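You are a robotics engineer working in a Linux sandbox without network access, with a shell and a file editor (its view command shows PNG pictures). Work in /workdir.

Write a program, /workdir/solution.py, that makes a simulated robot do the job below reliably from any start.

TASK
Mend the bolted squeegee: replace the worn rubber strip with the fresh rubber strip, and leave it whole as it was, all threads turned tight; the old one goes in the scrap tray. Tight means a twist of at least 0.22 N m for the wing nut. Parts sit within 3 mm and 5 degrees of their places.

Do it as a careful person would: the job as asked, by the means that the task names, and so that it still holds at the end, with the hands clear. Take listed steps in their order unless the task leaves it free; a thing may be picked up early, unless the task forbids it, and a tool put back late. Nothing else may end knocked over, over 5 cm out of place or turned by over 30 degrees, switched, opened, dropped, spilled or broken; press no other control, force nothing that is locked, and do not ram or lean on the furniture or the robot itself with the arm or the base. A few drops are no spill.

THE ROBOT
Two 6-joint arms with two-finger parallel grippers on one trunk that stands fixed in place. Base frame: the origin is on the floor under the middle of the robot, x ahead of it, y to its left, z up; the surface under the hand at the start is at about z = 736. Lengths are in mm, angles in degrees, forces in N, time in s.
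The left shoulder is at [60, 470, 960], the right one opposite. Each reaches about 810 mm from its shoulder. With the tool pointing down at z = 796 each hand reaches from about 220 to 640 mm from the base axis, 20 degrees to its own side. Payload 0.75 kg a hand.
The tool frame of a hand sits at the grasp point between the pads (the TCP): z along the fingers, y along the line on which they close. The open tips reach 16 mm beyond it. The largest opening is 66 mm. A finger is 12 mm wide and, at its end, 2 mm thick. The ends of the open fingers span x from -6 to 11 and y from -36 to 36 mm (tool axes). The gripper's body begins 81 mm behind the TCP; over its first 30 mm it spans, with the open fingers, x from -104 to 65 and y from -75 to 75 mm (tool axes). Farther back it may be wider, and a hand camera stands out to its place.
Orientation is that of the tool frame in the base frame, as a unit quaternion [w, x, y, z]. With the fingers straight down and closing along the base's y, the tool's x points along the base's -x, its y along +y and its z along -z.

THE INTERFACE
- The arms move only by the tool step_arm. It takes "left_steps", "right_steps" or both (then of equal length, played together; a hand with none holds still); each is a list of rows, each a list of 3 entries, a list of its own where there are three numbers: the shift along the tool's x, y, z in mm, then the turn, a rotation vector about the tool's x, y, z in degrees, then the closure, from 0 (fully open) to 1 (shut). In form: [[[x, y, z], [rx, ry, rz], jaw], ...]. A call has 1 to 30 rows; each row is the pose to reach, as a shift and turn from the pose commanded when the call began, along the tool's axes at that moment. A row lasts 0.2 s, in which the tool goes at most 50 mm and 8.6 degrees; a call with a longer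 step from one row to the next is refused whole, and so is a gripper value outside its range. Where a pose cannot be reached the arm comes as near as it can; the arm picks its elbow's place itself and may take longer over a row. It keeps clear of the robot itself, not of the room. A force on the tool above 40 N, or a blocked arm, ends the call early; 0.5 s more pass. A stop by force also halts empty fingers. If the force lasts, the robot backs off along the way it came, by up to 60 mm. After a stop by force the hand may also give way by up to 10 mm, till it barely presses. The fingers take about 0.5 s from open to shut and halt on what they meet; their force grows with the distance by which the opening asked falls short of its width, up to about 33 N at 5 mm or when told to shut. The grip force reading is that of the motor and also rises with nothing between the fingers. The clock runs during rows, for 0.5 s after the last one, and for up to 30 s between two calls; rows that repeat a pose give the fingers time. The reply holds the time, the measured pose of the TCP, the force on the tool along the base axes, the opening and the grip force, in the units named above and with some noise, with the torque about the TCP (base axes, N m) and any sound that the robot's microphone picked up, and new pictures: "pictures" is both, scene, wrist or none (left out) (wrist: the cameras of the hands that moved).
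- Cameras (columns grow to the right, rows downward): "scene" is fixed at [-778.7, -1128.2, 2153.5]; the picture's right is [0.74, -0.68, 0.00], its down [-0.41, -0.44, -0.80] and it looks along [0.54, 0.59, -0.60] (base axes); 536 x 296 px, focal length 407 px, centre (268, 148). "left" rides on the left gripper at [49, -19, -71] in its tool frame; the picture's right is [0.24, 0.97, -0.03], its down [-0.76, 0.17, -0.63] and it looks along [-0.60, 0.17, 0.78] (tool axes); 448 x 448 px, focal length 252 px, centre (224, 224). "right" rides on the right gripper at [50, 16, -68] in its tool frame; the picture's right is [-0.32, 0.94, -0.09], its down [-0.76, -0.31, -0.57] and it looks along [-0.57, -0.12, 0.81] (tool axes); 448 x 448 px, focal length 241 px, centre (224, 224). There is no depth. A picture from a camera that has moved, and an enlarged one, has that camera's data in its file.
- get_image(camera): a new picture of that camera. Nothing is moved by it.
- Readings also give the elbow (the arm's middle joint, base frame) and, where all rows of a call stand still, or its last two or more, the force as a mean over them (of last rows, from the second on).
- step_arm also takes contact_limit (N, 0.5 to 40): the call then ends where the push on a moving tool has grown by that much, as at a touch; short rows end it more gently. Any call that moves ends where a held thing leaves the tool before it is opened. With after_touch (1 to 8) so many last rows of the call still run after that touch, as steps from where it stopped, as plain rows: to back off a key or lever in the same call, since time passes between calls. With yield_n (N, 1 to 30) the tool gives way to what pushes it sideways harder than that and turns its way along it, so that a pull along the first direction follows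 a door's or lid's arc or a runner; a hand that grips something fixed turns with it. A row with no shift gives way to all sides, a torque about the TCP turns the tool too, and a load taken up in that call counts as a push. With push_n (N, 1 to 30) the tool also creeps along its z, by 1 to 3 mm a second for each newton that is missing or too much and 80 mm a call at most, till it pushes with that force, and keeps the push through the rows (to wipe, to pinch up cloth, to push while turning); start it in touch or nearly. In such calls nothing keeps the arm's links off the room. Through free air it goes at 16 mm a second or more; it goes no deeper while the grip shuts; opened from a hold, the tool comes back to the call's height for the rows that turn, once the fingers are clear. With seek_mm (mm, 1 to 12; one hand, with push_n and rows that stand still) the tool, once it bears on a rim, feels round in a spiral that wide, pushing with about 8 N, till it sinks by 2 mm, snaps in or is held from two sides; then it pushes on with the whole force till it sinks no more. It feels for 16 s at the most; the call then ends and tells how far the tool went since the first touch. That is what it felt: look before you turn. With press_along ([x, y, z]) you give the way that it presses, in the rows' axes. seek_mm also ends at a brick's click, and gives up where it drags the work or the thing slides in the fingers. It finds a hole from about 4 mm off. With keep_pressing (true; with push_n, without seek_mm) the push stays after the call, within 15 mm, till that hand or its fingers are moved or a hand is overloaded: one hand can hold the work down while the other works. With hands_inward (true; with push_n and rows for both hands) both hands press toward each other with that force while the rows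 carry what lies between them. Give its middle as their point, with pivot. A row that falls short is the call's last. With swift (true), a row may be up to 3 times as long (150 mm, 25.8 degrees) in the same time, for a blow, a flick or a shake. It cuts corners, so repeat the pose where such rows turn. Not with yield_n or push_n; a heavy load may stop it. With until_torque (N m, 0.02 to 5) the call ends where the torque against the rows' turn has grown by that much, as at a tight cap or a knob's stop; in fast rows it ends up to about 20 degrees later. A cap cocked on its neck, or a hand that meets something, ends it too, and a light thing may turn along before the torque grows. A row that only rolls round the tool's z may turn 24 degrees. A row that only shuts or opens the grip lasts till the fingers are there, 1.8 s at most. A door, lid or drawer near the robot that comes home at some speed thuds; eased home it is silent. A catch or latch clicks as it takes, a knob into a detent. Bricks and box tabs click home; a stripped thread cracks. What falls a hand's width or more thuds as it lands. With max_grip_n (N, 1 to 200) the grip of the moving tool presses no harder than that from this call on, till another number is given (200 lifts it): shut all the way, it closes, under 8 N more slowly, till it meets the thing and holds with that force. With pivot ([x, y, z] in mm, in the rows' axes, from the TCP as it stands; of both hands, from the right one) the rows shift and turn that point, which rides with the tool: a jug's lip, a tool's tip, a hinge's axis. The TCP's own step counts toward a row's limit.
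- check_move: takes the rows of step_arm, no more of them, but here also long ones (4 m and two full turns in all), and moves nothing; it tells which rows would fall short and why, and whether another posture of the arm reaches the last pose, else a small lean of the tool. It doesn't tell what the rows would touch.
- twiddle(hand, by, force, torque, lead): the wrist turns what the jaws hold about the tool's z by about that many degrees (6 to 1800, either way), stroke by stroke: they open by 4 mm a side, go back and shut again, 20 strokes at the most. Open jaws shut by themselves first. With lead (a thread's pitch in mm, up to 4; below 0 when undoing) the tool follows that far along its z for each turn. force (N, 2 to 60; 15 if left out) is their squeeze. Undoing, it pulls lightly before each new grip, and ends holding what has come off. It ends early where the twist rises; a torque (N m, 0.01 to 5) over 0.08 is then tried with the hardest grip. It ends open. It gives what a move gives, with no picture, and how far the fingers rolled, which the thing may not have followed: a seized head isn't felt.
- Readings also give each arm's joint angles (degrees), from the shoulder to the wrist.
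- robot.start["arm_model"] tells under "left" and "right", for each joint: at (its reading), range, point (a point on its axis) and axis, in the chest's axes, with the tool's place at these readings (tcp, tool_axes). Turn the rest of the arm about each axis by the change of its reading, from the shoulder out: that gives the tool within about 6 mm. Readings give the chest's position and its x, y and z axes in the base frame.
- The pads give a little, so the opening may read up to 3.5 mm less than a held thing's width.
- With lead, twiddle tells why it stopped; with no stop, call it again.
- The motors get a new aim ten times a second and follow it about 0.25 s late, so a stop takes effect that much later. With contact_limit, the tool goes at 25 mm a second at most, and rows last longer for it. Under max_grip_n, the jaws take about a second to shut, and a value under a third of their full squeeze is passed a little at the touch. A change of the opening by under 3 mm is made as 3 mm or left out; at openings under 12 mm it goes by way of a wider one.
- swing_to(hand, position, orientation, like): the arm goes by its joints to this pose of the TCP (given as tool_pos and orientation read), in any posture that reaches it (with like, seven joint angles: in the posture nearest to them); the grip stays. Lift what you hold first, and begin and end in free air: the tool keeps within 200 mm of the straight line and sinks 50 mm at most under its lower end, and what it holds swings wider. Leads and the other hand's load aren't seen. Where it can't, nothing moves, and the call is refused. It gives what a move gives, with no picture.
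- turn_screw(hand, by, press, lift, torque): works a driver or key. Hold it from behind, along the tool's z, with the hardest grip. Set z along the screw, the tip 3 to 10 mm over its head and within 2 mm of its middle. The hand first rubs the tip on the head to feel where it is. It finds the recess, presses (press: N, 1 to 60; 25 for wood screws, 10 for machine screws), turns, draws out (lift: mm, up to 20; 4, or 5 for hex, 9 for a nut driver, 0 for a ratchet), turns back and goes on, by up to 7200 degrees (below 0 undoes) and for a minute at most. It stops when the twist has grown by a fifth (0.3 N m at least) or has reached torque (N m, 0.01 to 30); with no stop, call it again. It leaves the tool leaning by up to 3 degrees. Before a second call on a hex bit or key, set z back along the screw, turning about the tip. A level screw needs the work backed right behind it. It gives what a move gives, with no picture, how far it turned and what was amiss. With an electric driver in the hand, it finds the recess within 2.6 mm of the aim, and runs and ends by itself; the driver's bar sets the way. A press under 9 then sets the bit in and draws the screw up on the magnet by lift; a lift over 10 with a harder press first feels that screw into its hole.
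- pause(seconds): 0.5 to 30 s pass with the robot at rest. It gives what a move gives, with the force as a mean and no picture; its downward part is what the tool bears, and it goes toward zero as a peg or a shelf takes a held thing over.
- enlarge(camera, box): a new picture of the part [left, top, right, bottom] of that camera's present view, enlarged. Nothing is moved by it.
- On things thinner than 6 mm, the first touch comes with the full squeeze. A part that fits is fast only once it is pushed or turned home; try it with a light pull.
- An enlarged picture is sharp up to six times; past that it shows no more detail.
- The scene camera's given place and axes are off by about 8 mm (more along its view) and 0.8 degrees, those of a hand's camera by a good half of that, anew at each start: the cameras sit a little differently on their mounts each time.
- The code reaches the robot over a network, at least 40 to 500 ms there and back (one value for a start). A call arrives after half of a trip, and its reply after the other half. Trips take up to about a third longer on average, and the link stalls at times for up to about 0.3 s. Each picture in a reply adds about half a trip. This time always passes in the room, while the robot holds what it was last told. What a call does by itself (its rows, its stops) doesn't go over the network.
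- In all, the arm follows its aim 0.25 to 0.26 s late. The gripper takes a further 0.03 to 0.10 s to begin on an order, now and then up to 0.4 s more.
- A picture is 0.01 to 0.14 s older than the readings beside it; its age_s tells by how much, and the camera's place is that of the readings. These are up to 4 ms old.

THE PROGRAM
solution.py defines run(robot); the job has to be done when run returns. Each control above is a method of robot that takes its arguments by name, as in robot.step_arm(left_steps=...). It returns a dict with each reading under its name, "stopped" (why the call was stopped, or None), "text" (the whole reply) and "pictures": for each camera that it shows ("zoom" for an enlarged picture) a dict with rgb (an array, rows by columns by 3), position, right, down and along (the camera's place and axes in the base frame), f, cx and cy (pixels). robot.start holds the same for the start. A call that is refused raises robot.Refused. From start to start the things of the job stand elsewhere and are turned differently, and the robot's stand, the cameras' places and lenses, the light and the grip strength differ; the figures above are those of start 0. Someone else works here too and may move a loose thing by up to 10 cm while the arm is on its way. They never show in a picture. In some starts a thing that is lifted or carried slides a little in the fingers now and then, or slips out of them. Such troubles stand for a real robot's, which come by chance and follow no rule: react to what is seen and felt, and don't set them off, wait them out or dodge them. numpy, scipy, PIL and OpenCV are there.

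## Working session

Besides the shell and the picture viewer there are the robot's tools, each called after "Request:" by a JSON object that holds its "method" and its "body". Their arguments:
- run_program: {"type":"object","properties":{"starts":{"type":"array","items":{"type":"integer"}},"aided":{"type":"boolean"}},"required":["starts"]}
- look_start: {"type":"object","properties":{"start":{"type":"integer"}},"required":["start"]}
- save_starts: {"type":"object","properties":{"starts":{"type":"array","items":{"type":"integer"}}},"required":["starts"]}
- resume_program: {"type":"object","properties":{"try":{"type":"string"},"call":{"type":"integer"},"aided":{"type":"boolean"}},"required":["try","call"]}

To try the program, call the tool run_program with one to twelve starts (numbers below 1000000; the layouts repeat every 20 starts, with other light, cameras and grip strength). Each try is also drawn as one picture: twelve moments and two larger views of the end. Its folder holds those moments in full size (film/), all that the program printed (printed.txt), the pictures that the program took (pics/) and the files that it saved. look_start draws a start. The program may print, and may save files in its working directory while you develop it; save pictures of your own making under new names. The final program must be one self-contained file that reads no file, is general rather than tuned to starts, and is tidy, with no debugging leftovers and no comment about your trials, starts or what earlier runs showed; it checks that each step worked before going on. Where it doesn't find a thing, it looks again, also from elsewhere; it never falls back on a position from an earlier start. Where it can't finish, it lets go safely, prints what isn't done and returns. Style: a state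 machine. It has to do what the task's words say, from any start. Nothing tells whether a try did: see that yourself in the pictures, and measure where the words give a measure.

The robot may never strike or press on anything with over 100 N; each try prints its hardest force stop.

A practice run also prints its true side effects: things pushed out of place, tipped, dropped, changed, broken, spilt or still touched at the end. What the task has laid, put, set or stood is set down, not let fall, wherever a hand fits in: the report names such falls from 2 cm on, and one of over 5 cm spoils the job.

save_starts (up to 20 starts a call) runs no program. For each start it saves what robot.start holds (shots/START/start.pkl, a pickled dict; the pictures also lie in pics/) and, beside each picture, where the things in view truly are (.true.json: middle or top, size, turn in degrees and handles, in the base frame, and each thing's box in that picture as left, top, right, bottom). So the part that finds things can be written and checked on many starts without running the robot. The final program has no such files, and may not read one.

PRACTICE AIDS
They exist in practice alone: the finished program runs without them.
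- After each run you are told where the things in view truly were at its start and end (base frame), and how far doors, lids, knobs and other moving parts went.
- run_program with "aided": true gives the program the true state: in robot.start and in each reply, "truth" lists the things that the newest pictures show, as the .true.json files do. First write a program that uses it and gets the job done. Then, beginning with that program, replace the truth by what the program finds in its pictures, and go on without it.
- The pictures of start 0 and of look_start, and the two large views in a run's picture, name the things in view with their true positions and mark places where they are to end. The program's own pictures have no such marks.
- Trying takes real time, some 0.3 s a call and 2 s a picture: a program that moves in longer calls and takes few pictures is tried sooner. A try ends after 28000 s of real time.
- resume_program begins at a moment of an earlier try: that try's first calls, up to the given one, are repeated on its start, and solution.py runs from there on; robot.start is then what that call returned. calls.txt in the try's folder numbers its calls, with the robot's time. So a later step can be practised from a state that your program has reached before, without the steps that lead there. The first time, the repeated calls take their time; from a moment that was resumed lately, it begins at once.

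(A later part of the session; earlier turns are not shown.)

Request:
{"method": "run_program", "body": {"starts": [103,105,109,110,111,112,113,114,115,117,118,119]}}

```text
start 103: the program ran to its end; ended at 1705 s after 1138 calls; force stops 0; side effects: none; picture: runs/054_start103/film.png
truly, at the start (base frame, mm): bolted squeegee middle [376.0, 126.0, 754.0], turned -67.0 degrees; fresh rubber strip middle [364.0, 425.0, 756.0], turned -88.0 degrees; clamp bar middle [350.0, 115.0, 759.0], turned -67.0 degrees; wing nut middle [324.0, 175.0, 772.0], turned -67.0 degrees; wing nut middle [350.0, 115.0, 773.0], turned 48.0 degrees; wing nut middle [376.0, 54.0, 772.0], turned -67.0 degrees; worn rubber strip middle [339.0, 110.0, 751.0], turned -67.0 degrees; scrap top [445.0, -141.0, 739.0], turned -99.0 degrees; scrap tray middle [445.0, -141.0, 750.0], turned -99.0 degrees; squeegee parts board middle [463.0, 429.0, 745.0], turned -88.0 degrees
truly, at the end (base frame, mm): bolted squeegee middle [369.0, 138.0, 754.0], turned -86.0 degrees; fresh rubber strip middle [330.0, 136.0, 751.0], turned -86.0 degrees; clamp bar middle [341.0, 136.0, 759.0], turned -87.0 degrees; wing nut middle [337.0, 202.0, 772.0], turned -94.0 degrees; wing nut middle [341.0, 136.0, 772.0], turned 16.0 degrees; wing nut middle [345.0, 71.0, 772.0], turned -125.0 degrees; worn rubber strip middle [446.0, -142.0, 744.0], turned 81.0 degrees; squeegee parts board middle [463.0, 429.0, 745.0], turned -88.0 degrees; scrap tray middle [449.0, -141.0, 750.0], turned -99.0 degrees
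Setback in pick: the wing nut is not where it was
Done: the fresh strip is clamped, the wing nuts are tight and the worn strip is in the scrap tray.

start 105: the program ran to its end; ended at 1427 s after 1056 calls; force stops 0; side effects: none; picture: runs/054_start105/film.png
truly, at the start (base frame, mm): bolted squeegee middle [380.0, 206.0, 770.0], turned -73.0 degrees; fresh rubber strip middle [293.0, 453.0, 772.0], turned -85.0 degrees; clamp bar middle [352.0, 198.0, 775.0], turned -73.0 degrees; wing nut middle [332.0, 264.0, 789.0], turned -73.0 degrees; wing nut middle [352.0, 198.0, 790.0], turned 51.0 degrees; wing nut middle [372.0, 132.0, 790.0], turned -31.0 degrees; worn rubber strip middle [341.0, 194.0, 766.0], turned -73.0 degrees; scrap top [415.0, -68.0, 754.0], turned -83.0 degrees; scrap tray middle [415.0, -68.0, 764.0], turned -83.0 degrees; squeegee parts board middle [396.0, 462.0, 760.0], turned -85.0 degrees; leaflet middle [708.0, 237.0, 883.0], turned -87.0 degrees
truly, at the end (base frame, mm): bolted squeegee middle [336.0, 228.0, 770.0], turned -90.0 degrees; fresh rubber strip middle [295.0, 228.0, 766.0], turned -90.0 degrees; clamp bar middle [306.0, 228.0, 775.0], turned -90.0 degrees; wing nut middle [307.0, 296.0, 789.0], turned 99.0 degrees; wing nut middle [307.0, 227.0, 789.0], turned 50.0 degrees; wing nut middle [307.0, 158.0, 789.0], turned -88.0 degrees; worn rubber strip middle [412.0, -69.0, 758.0], turned 97.0 degrees; scrap top [418.0, -67.0, 754.0], turned -83.0 degrees; squeegee parts board middle [396.0, 462.0, 760.0], turned -85.0 degrees
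Done: the fresh strip is clamped, the wing nuts are tight and the worn strip is in the scrap tray.

start 109: the program ran to its end; ended at 1759 s after 1241 calls; force stops 0; side effects: none; picture: runs/054_start109/film.png
truly, at the start (base frame, mm): bolted squeegee middle [362.0, 126.0, 760.0], turned -86.0 degrees; fresh rubber strip middle [278.0, 435.0, 762.0], turned -84.0 degrees; clamp bar middle [333.0, 124.0, 765.0], turned -86.0 degrees; wing nut middle [328.0, 193.0, 779.0], turned -86.0 degrees; wing nut middle [333.0, 124.0, 782.0], turned -27.0 degrees; wing nut middle [337.0, 55.0, 781.0], turned -28.0 degrees; worn rubber strip middle [321.0, 123.0, 757.0], turned -86.0 degrees; scrap top [464.0, -153.0, 744.0], turned -80.0 degrees; scrap tray middle [464.0, -153.0, 754.0], turned -80.0 degrees; squeegee parts board middle [381.0, 446.0, 750.0], turned -84.0 degrees; leaflet middle [691.0, 219.0, 873.0], turned -85.0 degrees
truly, at the end (base frame, mm): bolted squeegee middle [360.0, 124.0, 760.0], turned -112.0 degrees; fresh rubber strip middle [321.0, 139.0, 757.0], turned -112.0 degrees; clamp bar middle [333.0, 135.0, 765.0], turned -113.0 degrees; wing nut middle [359.0, 199.0, 779.0], turned 12.0 degrees; wing nut middle [332.0, 135.0, 779.0], turned 7.0 degrees; wing nut middle [306.0, 71.0, 779.0], turned -163.0 degrees; worn rubber strip middle [461.0, -152.0, 749.0], turned 101.0 degrees; scrap top [466.0, -152.0, 744.0], turned -80.0 degrees; squeegee parts board middle [381.0, 446.0, 750.0], turned -84.0 degrees; scrap tray middle [466.0, -152.0, 754.0], turned -80.0 degrees
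Done: the fresh strip is clamped, the wing nuts are tight and the worn strip is in the scrap tray.

start 110: the program ran to its end; ended at 1827 s after 1329 calls; force stops 0; side effects: none; picture: runs/054_start110/film.png
truly, at the start (base frame, mm): bolted squeegee middle [394.0, 103.0, 756.0], turned -117.0 degrees; fresh rubber strip middle [319.0, 376.0, 758.0], turned -83.0 degrees; clamp bar middle [366.0, 117.0, 761.0], turned -117.0 degrees; wing nut middle [399.0, 181.0, 778.0], turned 6.0 degrees; wing nut middle [366.0, 117.0, 776.0], turned -117.0 degrees; wing nut middle [333.0, 53.0, 776.0], turned -117.0 degrees; worn rubber strip middle [355.0, 123.0, 753.0], turned -117.0 degrees; scrap top [456.0, -145.0, 739.0], turned -58.0 degrees; scrap tray middle [456.0, -145.0, 750.0], turned -58.0 degrees; squeegee parts board middle [426.0, 389.0, 746.0], turned -83.0 degrees; leaflet middle [743.0, 180.0, 868.0], turned -85.0 degrees
truly, at the end (base frame, mm): bolted squeegee middle [367.0, 141.0, 756.0], turned -109.0 degrees; fresh rubber strip middle [326.0, 155.0, 753.0], turned -109.0 degrees; clamp bar middle [337.0, 151.0, 761.0], turned -108.0 degrees; wing nut middle [361.0, 219.0, 776.0], turned -164.0 degrees; wing nut middle [338.0, 151.0, 776.0], turned -155.0 degrees; wing nut middle [315.0, 82.0, 776.0], turned -4.0 degrees; worn rubber strip middle [453.0, -146.0, 744.0], turned 121.0 degrees; squeegee parts board middle [426.0, 389.0, 746.0], turned -83.0 degrees; scrap tray middle [454.0, -146.0, 750.0], turned -58.0 degrees
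Done: the fresh strip is clamped, the wing nuts are tight and the worn strip is in the scrap tray.

start 111: the program ran to its end; ended at 2300 s after 1295 calls; force stops 0; side effects: none; picture: runs/054_start111/film.png
truly, at the start (base frame, mm): bolted squeegee middle [408.0, 100.0, 765.0], turned -69.0 degrees; fresh rubber strip middle [421.0, 407.0, 767.0], turned -92.0 degrees; clamp bar middle [381.0, 90.0, 770.0], turned -69.0 degrees; wing nut middle [357.0, 151.0, 783.0], turned -69.0 degrees; wing nut middle [381.0, 90.0, 784.0], turned -157.0 degrees; wing nut middle [405.0, 28.0, 783.0], turned -69.0 degrees; worn rubber strip middle [371.0, 85.0, 762.0], turned -69.0 degrees; scrap top [505.0, -180.0, 750.0], turned -86.0 degrees; squeegee parts board middle [521.0, 403.0, 756.0], turned -92.0 degrees; scrap tray middle [505.0, -180.0, 761.0], turned -86.0 degrees; leaflet middle [797.0, 127.0, 879.0], turned -93.0 degrees
truly, at the end (base frame, mm): bolted squeegee middle [391.0, 128.0, 765.0], turned -77.0 degrees; fresh rubber strip middle [352.0, 118.0, 762.0], turned -77.0 degrees; clamp bar middle [364.0, 122.0, 770.0], turned -77.0 degrees; wing nut middle [355.0, 191.0, 788.0], turned 107.0 degrees; wing nut middle [363.0, 122.0, 783.0], turned 77.0 degrees; wing nut middle [586.0, 327.0, 766.0], turned -91.0 degrees; worn rubber strip middle [503.0, -178.0, 754.0], turned 94.0 degrees; scrap top [502.0, -180.0, 750.0], turned -86.0 degrees; squeegee parts board middle [521.0, 403.0, 756.0], turned -92.0 degrees; scrap tray middle [502.0, -180.0, 761.0], turned -86.0 degrees
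Setback in fit_on: the wing nut does not go onto the studs
Setback in screw_on: the wing nut is not where it was
Setback in screw_on: the wing nut is not where it was
Setback in pick_tipped: the left hand cannot reach its goal
Setback in pick_tipped: the left hand cannot reach its goal
Setback in pick_tipped: the left hand cannot reach its goal
Setback in pick_tipped: the left hand cannot reach its goal
Setback in pick_tipped: the left hand cannot reach its goal
Setback in pick_tipped: the left hand cannot reach its goal
Setback in pick_tipped: the left hand cannot reach its goal
Setback in pick_tipped: the left hand cannot reach its goal
Setback in pick_tipped: the left hand cannot reach its goal
Setback in pick_tipped: the left hand cannot reach its goal
Setback in pick_tipped: the left hand cannot reach its goal
Setback in pick_tipped: the left hand cannot reach its goal
Setback in pick_tipped: the left hand cannot reach its goal
Setback in pick_tipped: the left hand cannot reach its goal
Setback in pick_tipped: the left hand cannot reach its goal
Setback in pick_tipped: the left hand cannot reach its goal
Setback in pick_tipped: the left hand cannot reach its goal
Setback in pick_tipped: the left hand cannot reach its goal
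Setback in pick_tipped: the left hand cannot reach its goal
Setback in pick_tipped: the left hand cannot reach its goal
Setback in pick_tipped: the left hand cannot reach its goal
Setback in pick_tipped: the left hand cannot reach its goal
Setback in pick_tipped: the left hand cannot reach its goal
Setback in pick_tipped: the left hand cannot reach its goal
Setback in pick_tipped: the left hand cannot reach its goal
Setback in pick_tipped: the left hand cannot reach its goal
Setback in pick_tipped: the left hand cannot reach its goal
Not done: the wing nut is not fast in its place.
Not done: the wing nut is not fast in its place.

start 112: the program ran to its end; ended at 1647 s after 1176 calls; force stops 0; side effects: none; picture: runs/054_start112/film.png
truly, at the start (base frame, mm): bolted squeegee middle [429.0, 164.0, 754.0], turned -89.0 degrees; fresh rubber strip middle [392.0, 488.0, 756.0], turned -92.0 degrees; clamp bar middle [398.0, 163.0, 760.0], turned -89.0 degrees; wing nut middle [397.0, 236.0, 777.0], turned -123.0 degrees; wing nut middle [398.0, 163.0, 776.0], turned 33.0 degrees; wing nut middle [399.0, 90.0, 775.0], turned -89.0 degrees; worn rubber strip middle [386.0, 163.0, 751.0], turned -89.0 degrees; scrap top [460.0, -130.0, 738.0], turned -99.0 degrees; scrap tray middle [460.0, -130.0, 748.0], turned -99.0 degrees; squeegee parts board middle [501.0, 484.0, 744.0], turned -92.0 degrees
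truly, at the end (base frame, mm): bolted squeegee middle [390.0, 178.0, 754.0], turned -77.0 degrees; fresh rubber strip middle [348.0, 169.0, 751.0], turned -78.0 degrees; clamp bar middle [360.0, 171.0, 760.0], turned -78.0 degrees; wing nut middle [344.0, 242.0, 775.0], turned 25.0 degrees; wing nut middle [360.0, 171.0, 775.0], turned -51.0 degrees; wing nut middle [375.0, 100.0, 775.0], turned 121.0 degrees; worn rubber strip middle [460.0, -129.0, 742.0], turned 81.0 degrees; scrap top [462.0, -130.0, 738.0], turned -99.0 degrees; squeegee parts board middle [501.0, 484.0, 744.0], turned -92.0 degrees; scrap tray middle [462.0, -130.0, 748.0], turned -99.0 degrees
Done: the fresh strip is clamped, the wing nuts are tight and the worn strip is in the scrap tray.

start 113: the program ran to its end; ended at 1883 s after 1168 calls; force stops 0; side effects: none; picture: runs/054_start113/film.png
truly, at the start (base frame, mm): bolted squeegee middle [456.0, 86.0, 760.0], turned -68.0 degrees; fresh rubber strip middle [415.0, 407.0, 762.0], turned -86.0 degrees; clamp bar middle [427.0, 74.0, 765.0], turned -68.0 degrees; wing nut middle [427.0, 74.0, 781.0], turned 22.0 degrees; wing nut middle [454.0, 7.0, 781.0], turned -145.0 degrees; worn rubber strip middle [415.0, 70.0, 757.0], turned -68.0 degrees; scrap top [528.0, -178.0, 743.0], turned -95.0 degrees; squeegee parts board middle [524.0, 413.0, 750.0], turned -86.0 degrees; scrap tray middle [528.0, -178.0, 754.0], turned -95.0 degrees; leaflet middle [821.0, 191.0, 872.0], turned -88.0 degrees
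truly, at the end (base frame, mm): bolted squeegee middle [402.0, 137.0, 760.0], turned -73.0 degrees; fresh rubber strip middle [361.0, 125.0, 756.0], turned -73.0 degrees; clamp bar middle [373.0, 128.0, 765.0], turned -73.0 degrees; wing nut middle [351.0, 197.0, 780.0], turned 40.0 degrees; wing nut middle [373.0, 127.0, 780.0], turned -113.0 degrees; wing nut middle [394.0, 58.0, 780.0], turned -141.0 degrees; worn rubber strip middle [529.0, -174.0, 748.0], turned 85.0 degrees; scrap top [527.0, -176.0, 743.0], turned -95.0 degrees; squeegee parts board middle [524.0, 413.0, 750.0], turned -86.0 degrees; scrap tray middle [527.0, -176.0, 754.0], turned -95.0 degrees
Setback in pick: the wing nut is not where it was
Done: the fresh strip is clamped, the wing nuts are tight and the worn strip is in the scrap tray.

start 114: the program ran to its end; ended at 2124 s after 1259 calls; force stops 0; side effects: none; picture: runs/054_start114/film.png
truly, at the start (base frame, mm): bolted squeegee middle [352.0, 179.0, 751.0], turned -82.0 degrees; fresh rubber strip middle [237.0, 462.0, 753.0], turned -84.0 degrees; clamp bar middle [324.0, 175.0, 755.0], turned -82.0 degrees; wing nut middle [315.0, 240.0, 771.0], turned -87.0 degrees; wing nut middle [324.0, 175.0, 769.0], turned 62.0 degrees; wing nut middle [334.0, 110.0, 769.0], turned -82.0 degrees; worn rubber strip middle [313.0, 174.0, 747.0], turned -82.0 degrees; scrap top [352.0, -89.0, 736.0], turned -89.0 degrees; squeegee parts board middle [335.0, 472.0, 741.0], turned -84.0 degrees; scrap tray middle [352.0, -89.0, 746.0], turned -89.0 degrees; leaflet middle [643.0, 261.0, 865.0], turned -84.0 degrees
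truly, at the end (base frame, mm): bolted squeegee middle [328.0, 199.0, 751.0], turned -134.0 degrees; fresh rubber strip middle [300.0, 226.0, 747.0], turned -134.0 degrees; clamp bar middle [308.0, 218.0, 755.0], turned -134.0 degrees; wing nut middle [354.0, 266.0, 769.0], turned -111.0 degrees; wing nut middle [308.0, 219.0, 769.0], turned 69.0 degrees; wing nut middle [262.0, 171.0, 769.0], turned 91.0 degrees; worn rubber strip middle [349.0, -94.0, 740.0], turned 91.0 degrees; scrap top [350.0, -89.0, 736.0], turned -89.0 degrees; squeegee parts board middle [335.0, 472.0, 741.0], turned -84.0 degrees; leaflet middle [643.0, 261.0, 865.0], turned -84.0 degrees; scrap tray middle [350.0, -89.0, 746.0], turned -89.0 degrees
Done: the fresh strip is clamped, the wing nuts are tight and the worn strip is in the scrap tray.

start 115: the program ran to its end; ended at 1990 s after 1251 calls; force stops 0; side effects: none; picture: runs/054_start115/film.png
truly, at the start (base frame, mm): bolted squeegee middle [388.0, 157.0, 768.0], turned -82.0 degrees; fresh rubber strip middle [336.0, 447.0, 770.0], turned -86.0 degrees; clamp bar middle [360.0, 153.0, 773.0], turned -82.0 degrees; wing nut middle [351.0, 219.0, 788.0], turned 71.0 degrees; wing nut middle [360.0, 153.0, 788.0], turned -75.0 degrees; wing nut middle [369.0, 87.0, 787.0], turned 87.0 degrees; worn rubber strip middle [349.0, 152.0, 765.0], turned -82.0 degrees; scrap top [519.0, -139.0, 753.0], turned -83.0 degrees; squeegee parts board middle [435.0, 455.0, 759.0], turned -86.0 degrees; scrap tray middle [519.0, -139.0, 764.0], turned -83.0 degrees; leaflet middle [739.0, 237.0, 882.0], turned -82.0 degrees
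truly, at the end (base frame, mm): bolted squeegee middle [340.0, 187.0, 768.0], turned -80.0 degrees; fresh rubber strip middle [300.0, 181.0, 765.0], turned -80.0 degrees; clamp bar middle [312.0, 182.0, 773.0], turned -80.0 degrees; wing nut middle [301.0, 248.0, 787.0], turned 64.0 degrees; wing nut middle [312.0, 182.0, 787.0], turned 61.0 degrees; wing nut middle [323.0, 117.0, 787.0], turned 28.0 degrees; worn rubber strip middle [521.0, -145.0, 758.0], turned 97.0 degrees; scrap top [521.0, -136.0, 753.0], turned -83.0 degrees; squeegee parts board middle [435.0, 455.0, 759.0], turned -86.0 degrees; scrap tray middle [521.0, -136.0, 764.0], turned -83.0 degrees
Setback in fit_on: the wing nut does not go onto the studs
Done: the fresh strip is clamped, the wing nuts are tight and the worn strip is in the scrap tray.

start 117: the program ran to its end; ended at 1709 s after 1264 calls; force stops 0; side effects: none; picture: runs/054_start117/film.png
truly, at the start (base frame, mm): bolted squeegee middle [346.0, 103.0, 762.0], turned -72.0 degrees; fresh rubber strip middle [303.0, 391.0, 764.0], turned -89.0 degrees; clamp bar middle [316.0, 93.0, 767.0], turned -72.0 degrees; wing nut middle [294.0, 162.0, 783.0], turned 39.0 degrees; wing nut middle [317.0, 93.0, 783.0], turned 92.0 degrees; wing nut middle [339.0, 24.0, 784.0], turned -136.0 degrees; worn rubber strip middle [305.0, 89.0, 758.0], turned -72.0 degrees; scrap top [392.0, -184.0, 745.0], turned -109.0 degrees; scrap tray middle [392.0, -184.0, 756.0], turned -109.0 degrees; squeegee parts board middle [412.0, 392.0, 752.0], turned -89.0 degrees; leaflet middle [710.0, 140.0, 874.0], turned -92.0 degrees
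truly, at the end (base frame, mm): bolted squeegee middle [326.0, 119.0, 762.0], turned -76.0 degrees; fresh rubber strip middle [284.0, 108.0, 758.0], turned 104.0 degrees; clamp bar middle [296.0, 112.0, 767.0], turned -75.0 degrees; wing nut middle [278.0, 182.0, 782.0], turned -46.0 degrees; wing nut middle [296.0, 111.0, 782.0], turned -45.0 degrees; wing nut middle [314.0, 41.0, 782.0], turned 125.0 degrees; worn rubber strip middle [395.0, -183.0, 750.0], turned 71.0 degrees; scrap top [392.0, -182.0, 745.0], turned -109.0 degrees; squeegee parts board middle [412.0, 392.0, 752.0], turned -89.0 degrees; scrap tray middle [392.0, -182.0, 756.0], turned -109.0 degrees
Setback in fit_on: the fresh strip does not go onto the studs
Setback in fit_on: the fresh strip has twisted out of the fingers
Setback in pick: the fingers shut on 0 mm, not on 50 mm
Setback in pick: the fresh strip is not where it was
Done: the fresh strip is clamped, the wing nuts are tight and the worn strip is in the scrap tray.

start 118: the program ran to its end; ended at 1709 s after 1230 calls; force stops 0; side effects: none; picture: runs/054_start118/film.png
truly, at the start (base frame, mm): bolted squeegee middle [442.0, 109.0, 764.0], turned -115.0 degrees; fresh rubber strip middle [384.0, 415.0, 766.0], turned -88.0 degrees; clamp bar middle [414.0, 122.0, 769.0], turned -115.0 degrees; wing nut middle [444.0, 186.0, 783.0], turned -115.0 degrees; wing nut middle [414.0, 122.0, 783.0], turned -115.0 degrees; wing nut middle [384.0, 59.0, 784.0], turned 108.0 degrees; worn rubber strip middle [403.0, 128.0, 760.0], turned -115.0 degrees; scrap top [469.0, -169.0, 748.0], turned -94.0 degrees; scrap tray middle [469.0, -169.0, 759.0], turned -94.0 degrees; squeegee parts board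 middle [490.0, 419.0, 754.0], turned -88.0 degrees
truly, at the end (base frame, mm): bolted squeegee middle [426.0, 123.0, 764.0], turned -113.0 degrees; fresh rubber strip middle [387.0, 141.0, 760.0], turned -113.0 degrees; clamp bar middle [397.0, 135.0, 769.0], turned -113.0 degrees; wing nut middle [426.0, 200.0, 783.0], turned -41.0 degrees; wing nut middle [398.0, 135.0, 783.0], turned -43.0 degrees; wing nut middle [370.0, 70.0, 783.0], turned -50.0 degrees; worn rubber strip middle [467.0, -172.0, 752.0], turned 85.0 degrees; scrap top [471.0, -169.0, 748.0], turned -94.0 degrees; squeegee parts board middle [490.0, 419.0, 754.0], turned -88.0 degrees; scrap tray middle [471.0, -169.0, 759.0], turned -94.0 degrees
Done: the fresh strip is clamped, the wing nuts are tight and the worn strip is in the scrap tray.

start 119: the program ran to its end; ended at 1910 s after 1243 calls; force stops 0; side effects: none; picture: runs/054_start119/film.png
truly, at the start (base frame, mm): bolted squeegee middle [400.0, 274.0, 762.0], turned -117.0 degrees; fresh rubber strip middle [345.0, 548.0, 764.0], turned -99.0 degrees; clamp bar middle [371.0, 288.0, 767.0], turned -117.0 degrees; wing nut middle [405.0, 355.0, 784.0], turned 30.0 degrees; wing nut middle [371.0, 288.0, 783.0], turned -117.0 degrees; wing nut middle [338.0, 222.0, 783.0], turned -117.0 degrees; worn rubber strip middle [360.0, 294.0, 758.0], turned -117.0 degrees; scrap top [463.0, -79.0, 745.0], turned -108.0 degrees; scrap tray middle [463.0, -79.0, 755.0], turned -108.0 degrees; squeegee parts board middle [456.0, 531.0, 751.0], turned -99.0 degrees
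truly, at the end (base frame, mm): bolted squeegee middle [388.0, 299.0, 762.0], turned -103.0 degrees; fresh rubber strip middle [345.0, 309.0, 758.0], turned -103.0 degrees; clamp bar middle [357.0, 305.0, 767.0], turned -103.0 degrees; wing nut middle [374.0, 379.0, 783.0], turned -50.0 degrees; wing nut middle [357.0, 306.0, 783.0], turned 150.0 degrees; wing nut middle [339.0, 234.0, 783.0], turned 107.0 degrees; worn rubber strip middle [463.0, -77.0, 749.0], turned -108.0 degrees; scrap top [463.0, -80.0, 745.0], turned -108.0 degrees; squeegee parts board middle [456.0, 531.0, 751.0], turned -99.0 degrees
Setback in fit_on: the wing nut does not go onto the studs
Done: the fresh strip is clamped, the wing nuts are tight and the worn strip is in the scrap tray.
```

```bash
cd /workdir; ls; ls runs | tail -15; cat runs/054_start111/printed.txt | head -60; wc -l src/*
```

```text
dev
mk.sh
mont.py
pics
runs
shots
solution.py
src
start0
summ.py
051_start56
052_start37
053_start37
054_start103
054_start105
054_start109
054_start110
054_start111
054_start112
054_start113
054_start114
054_start115
054_start117
054_start118
054_start119
Setback in fit_on: the wing nut does not go onto the studs
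Setback in screw_on: the wing nut is not where it was
Setback in screw_on: the wing nut is not where it was
Setback in pick_tipped: the left hand cannot reach its goal
Setback in pick_tipped: the left hand cannot reach its goal
Setback in pick_tipped: the left hand cannot reach its goal
Setback in pick_tipped: the left hand cannot reach its goal
Setback in pick_tipped: the left hand cannot reach its goal
Setback in pick_tipped: the left hand cannot reach its goal
Setback in pick_tipped: the left hand cannot reach its goal
Setback in pick_tipped: the left hand cannot reach its goal
Setback in pick_tipped: the left hand cannot reach its goal
Setback in pick_tipped: the left hand cannot reach its goal
Setback in pick_tipped: the left hand cannot reach its goal
Setback in pick_tipped: the left hand cannot reach its goal
Setback in pick_tipped: the left hand cannot reach its goal
Setback in pick_tipped: the left hand cannot reach its goal
Setback in pick_tipped: the left hand cannot reach its goal
Setback in pick_tipped: the left hand cannot reach its goal
Setback in pick_tipped: the left hand cannot reach its goal
Setback in pick_tipped: the left hand cannot reach its goal
Setback in pick_tipped: the left hand cannot reach its goal
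Setback in pick_tipped: the left hand cannot reach its goal
Setback in pick_tipped: the left hand cannot reach its goal
Setback in pick_tipped: the left hand cannot reach its goal
Setback in pick_tipped: the left hand cannot reach its goal
Setback in pick_tipped: the left hand cannot reach its goal
Setback in pick_tipped: the left hand cannot reach its goal
Setback in pick_tipped: the left hand cannot reach its goal
Setback in pick_tipped: the left hand cannot reach its goal
Not done: the wing nut is not fast in its place.
Not done: the wing nut is not fast in its place.
  217 src/1_shapes.py
  173 src/2_vision.py
  220 src/3_arm.py
  251 src/4_scene.py
  705 src/5_job.py
 1566 total
```

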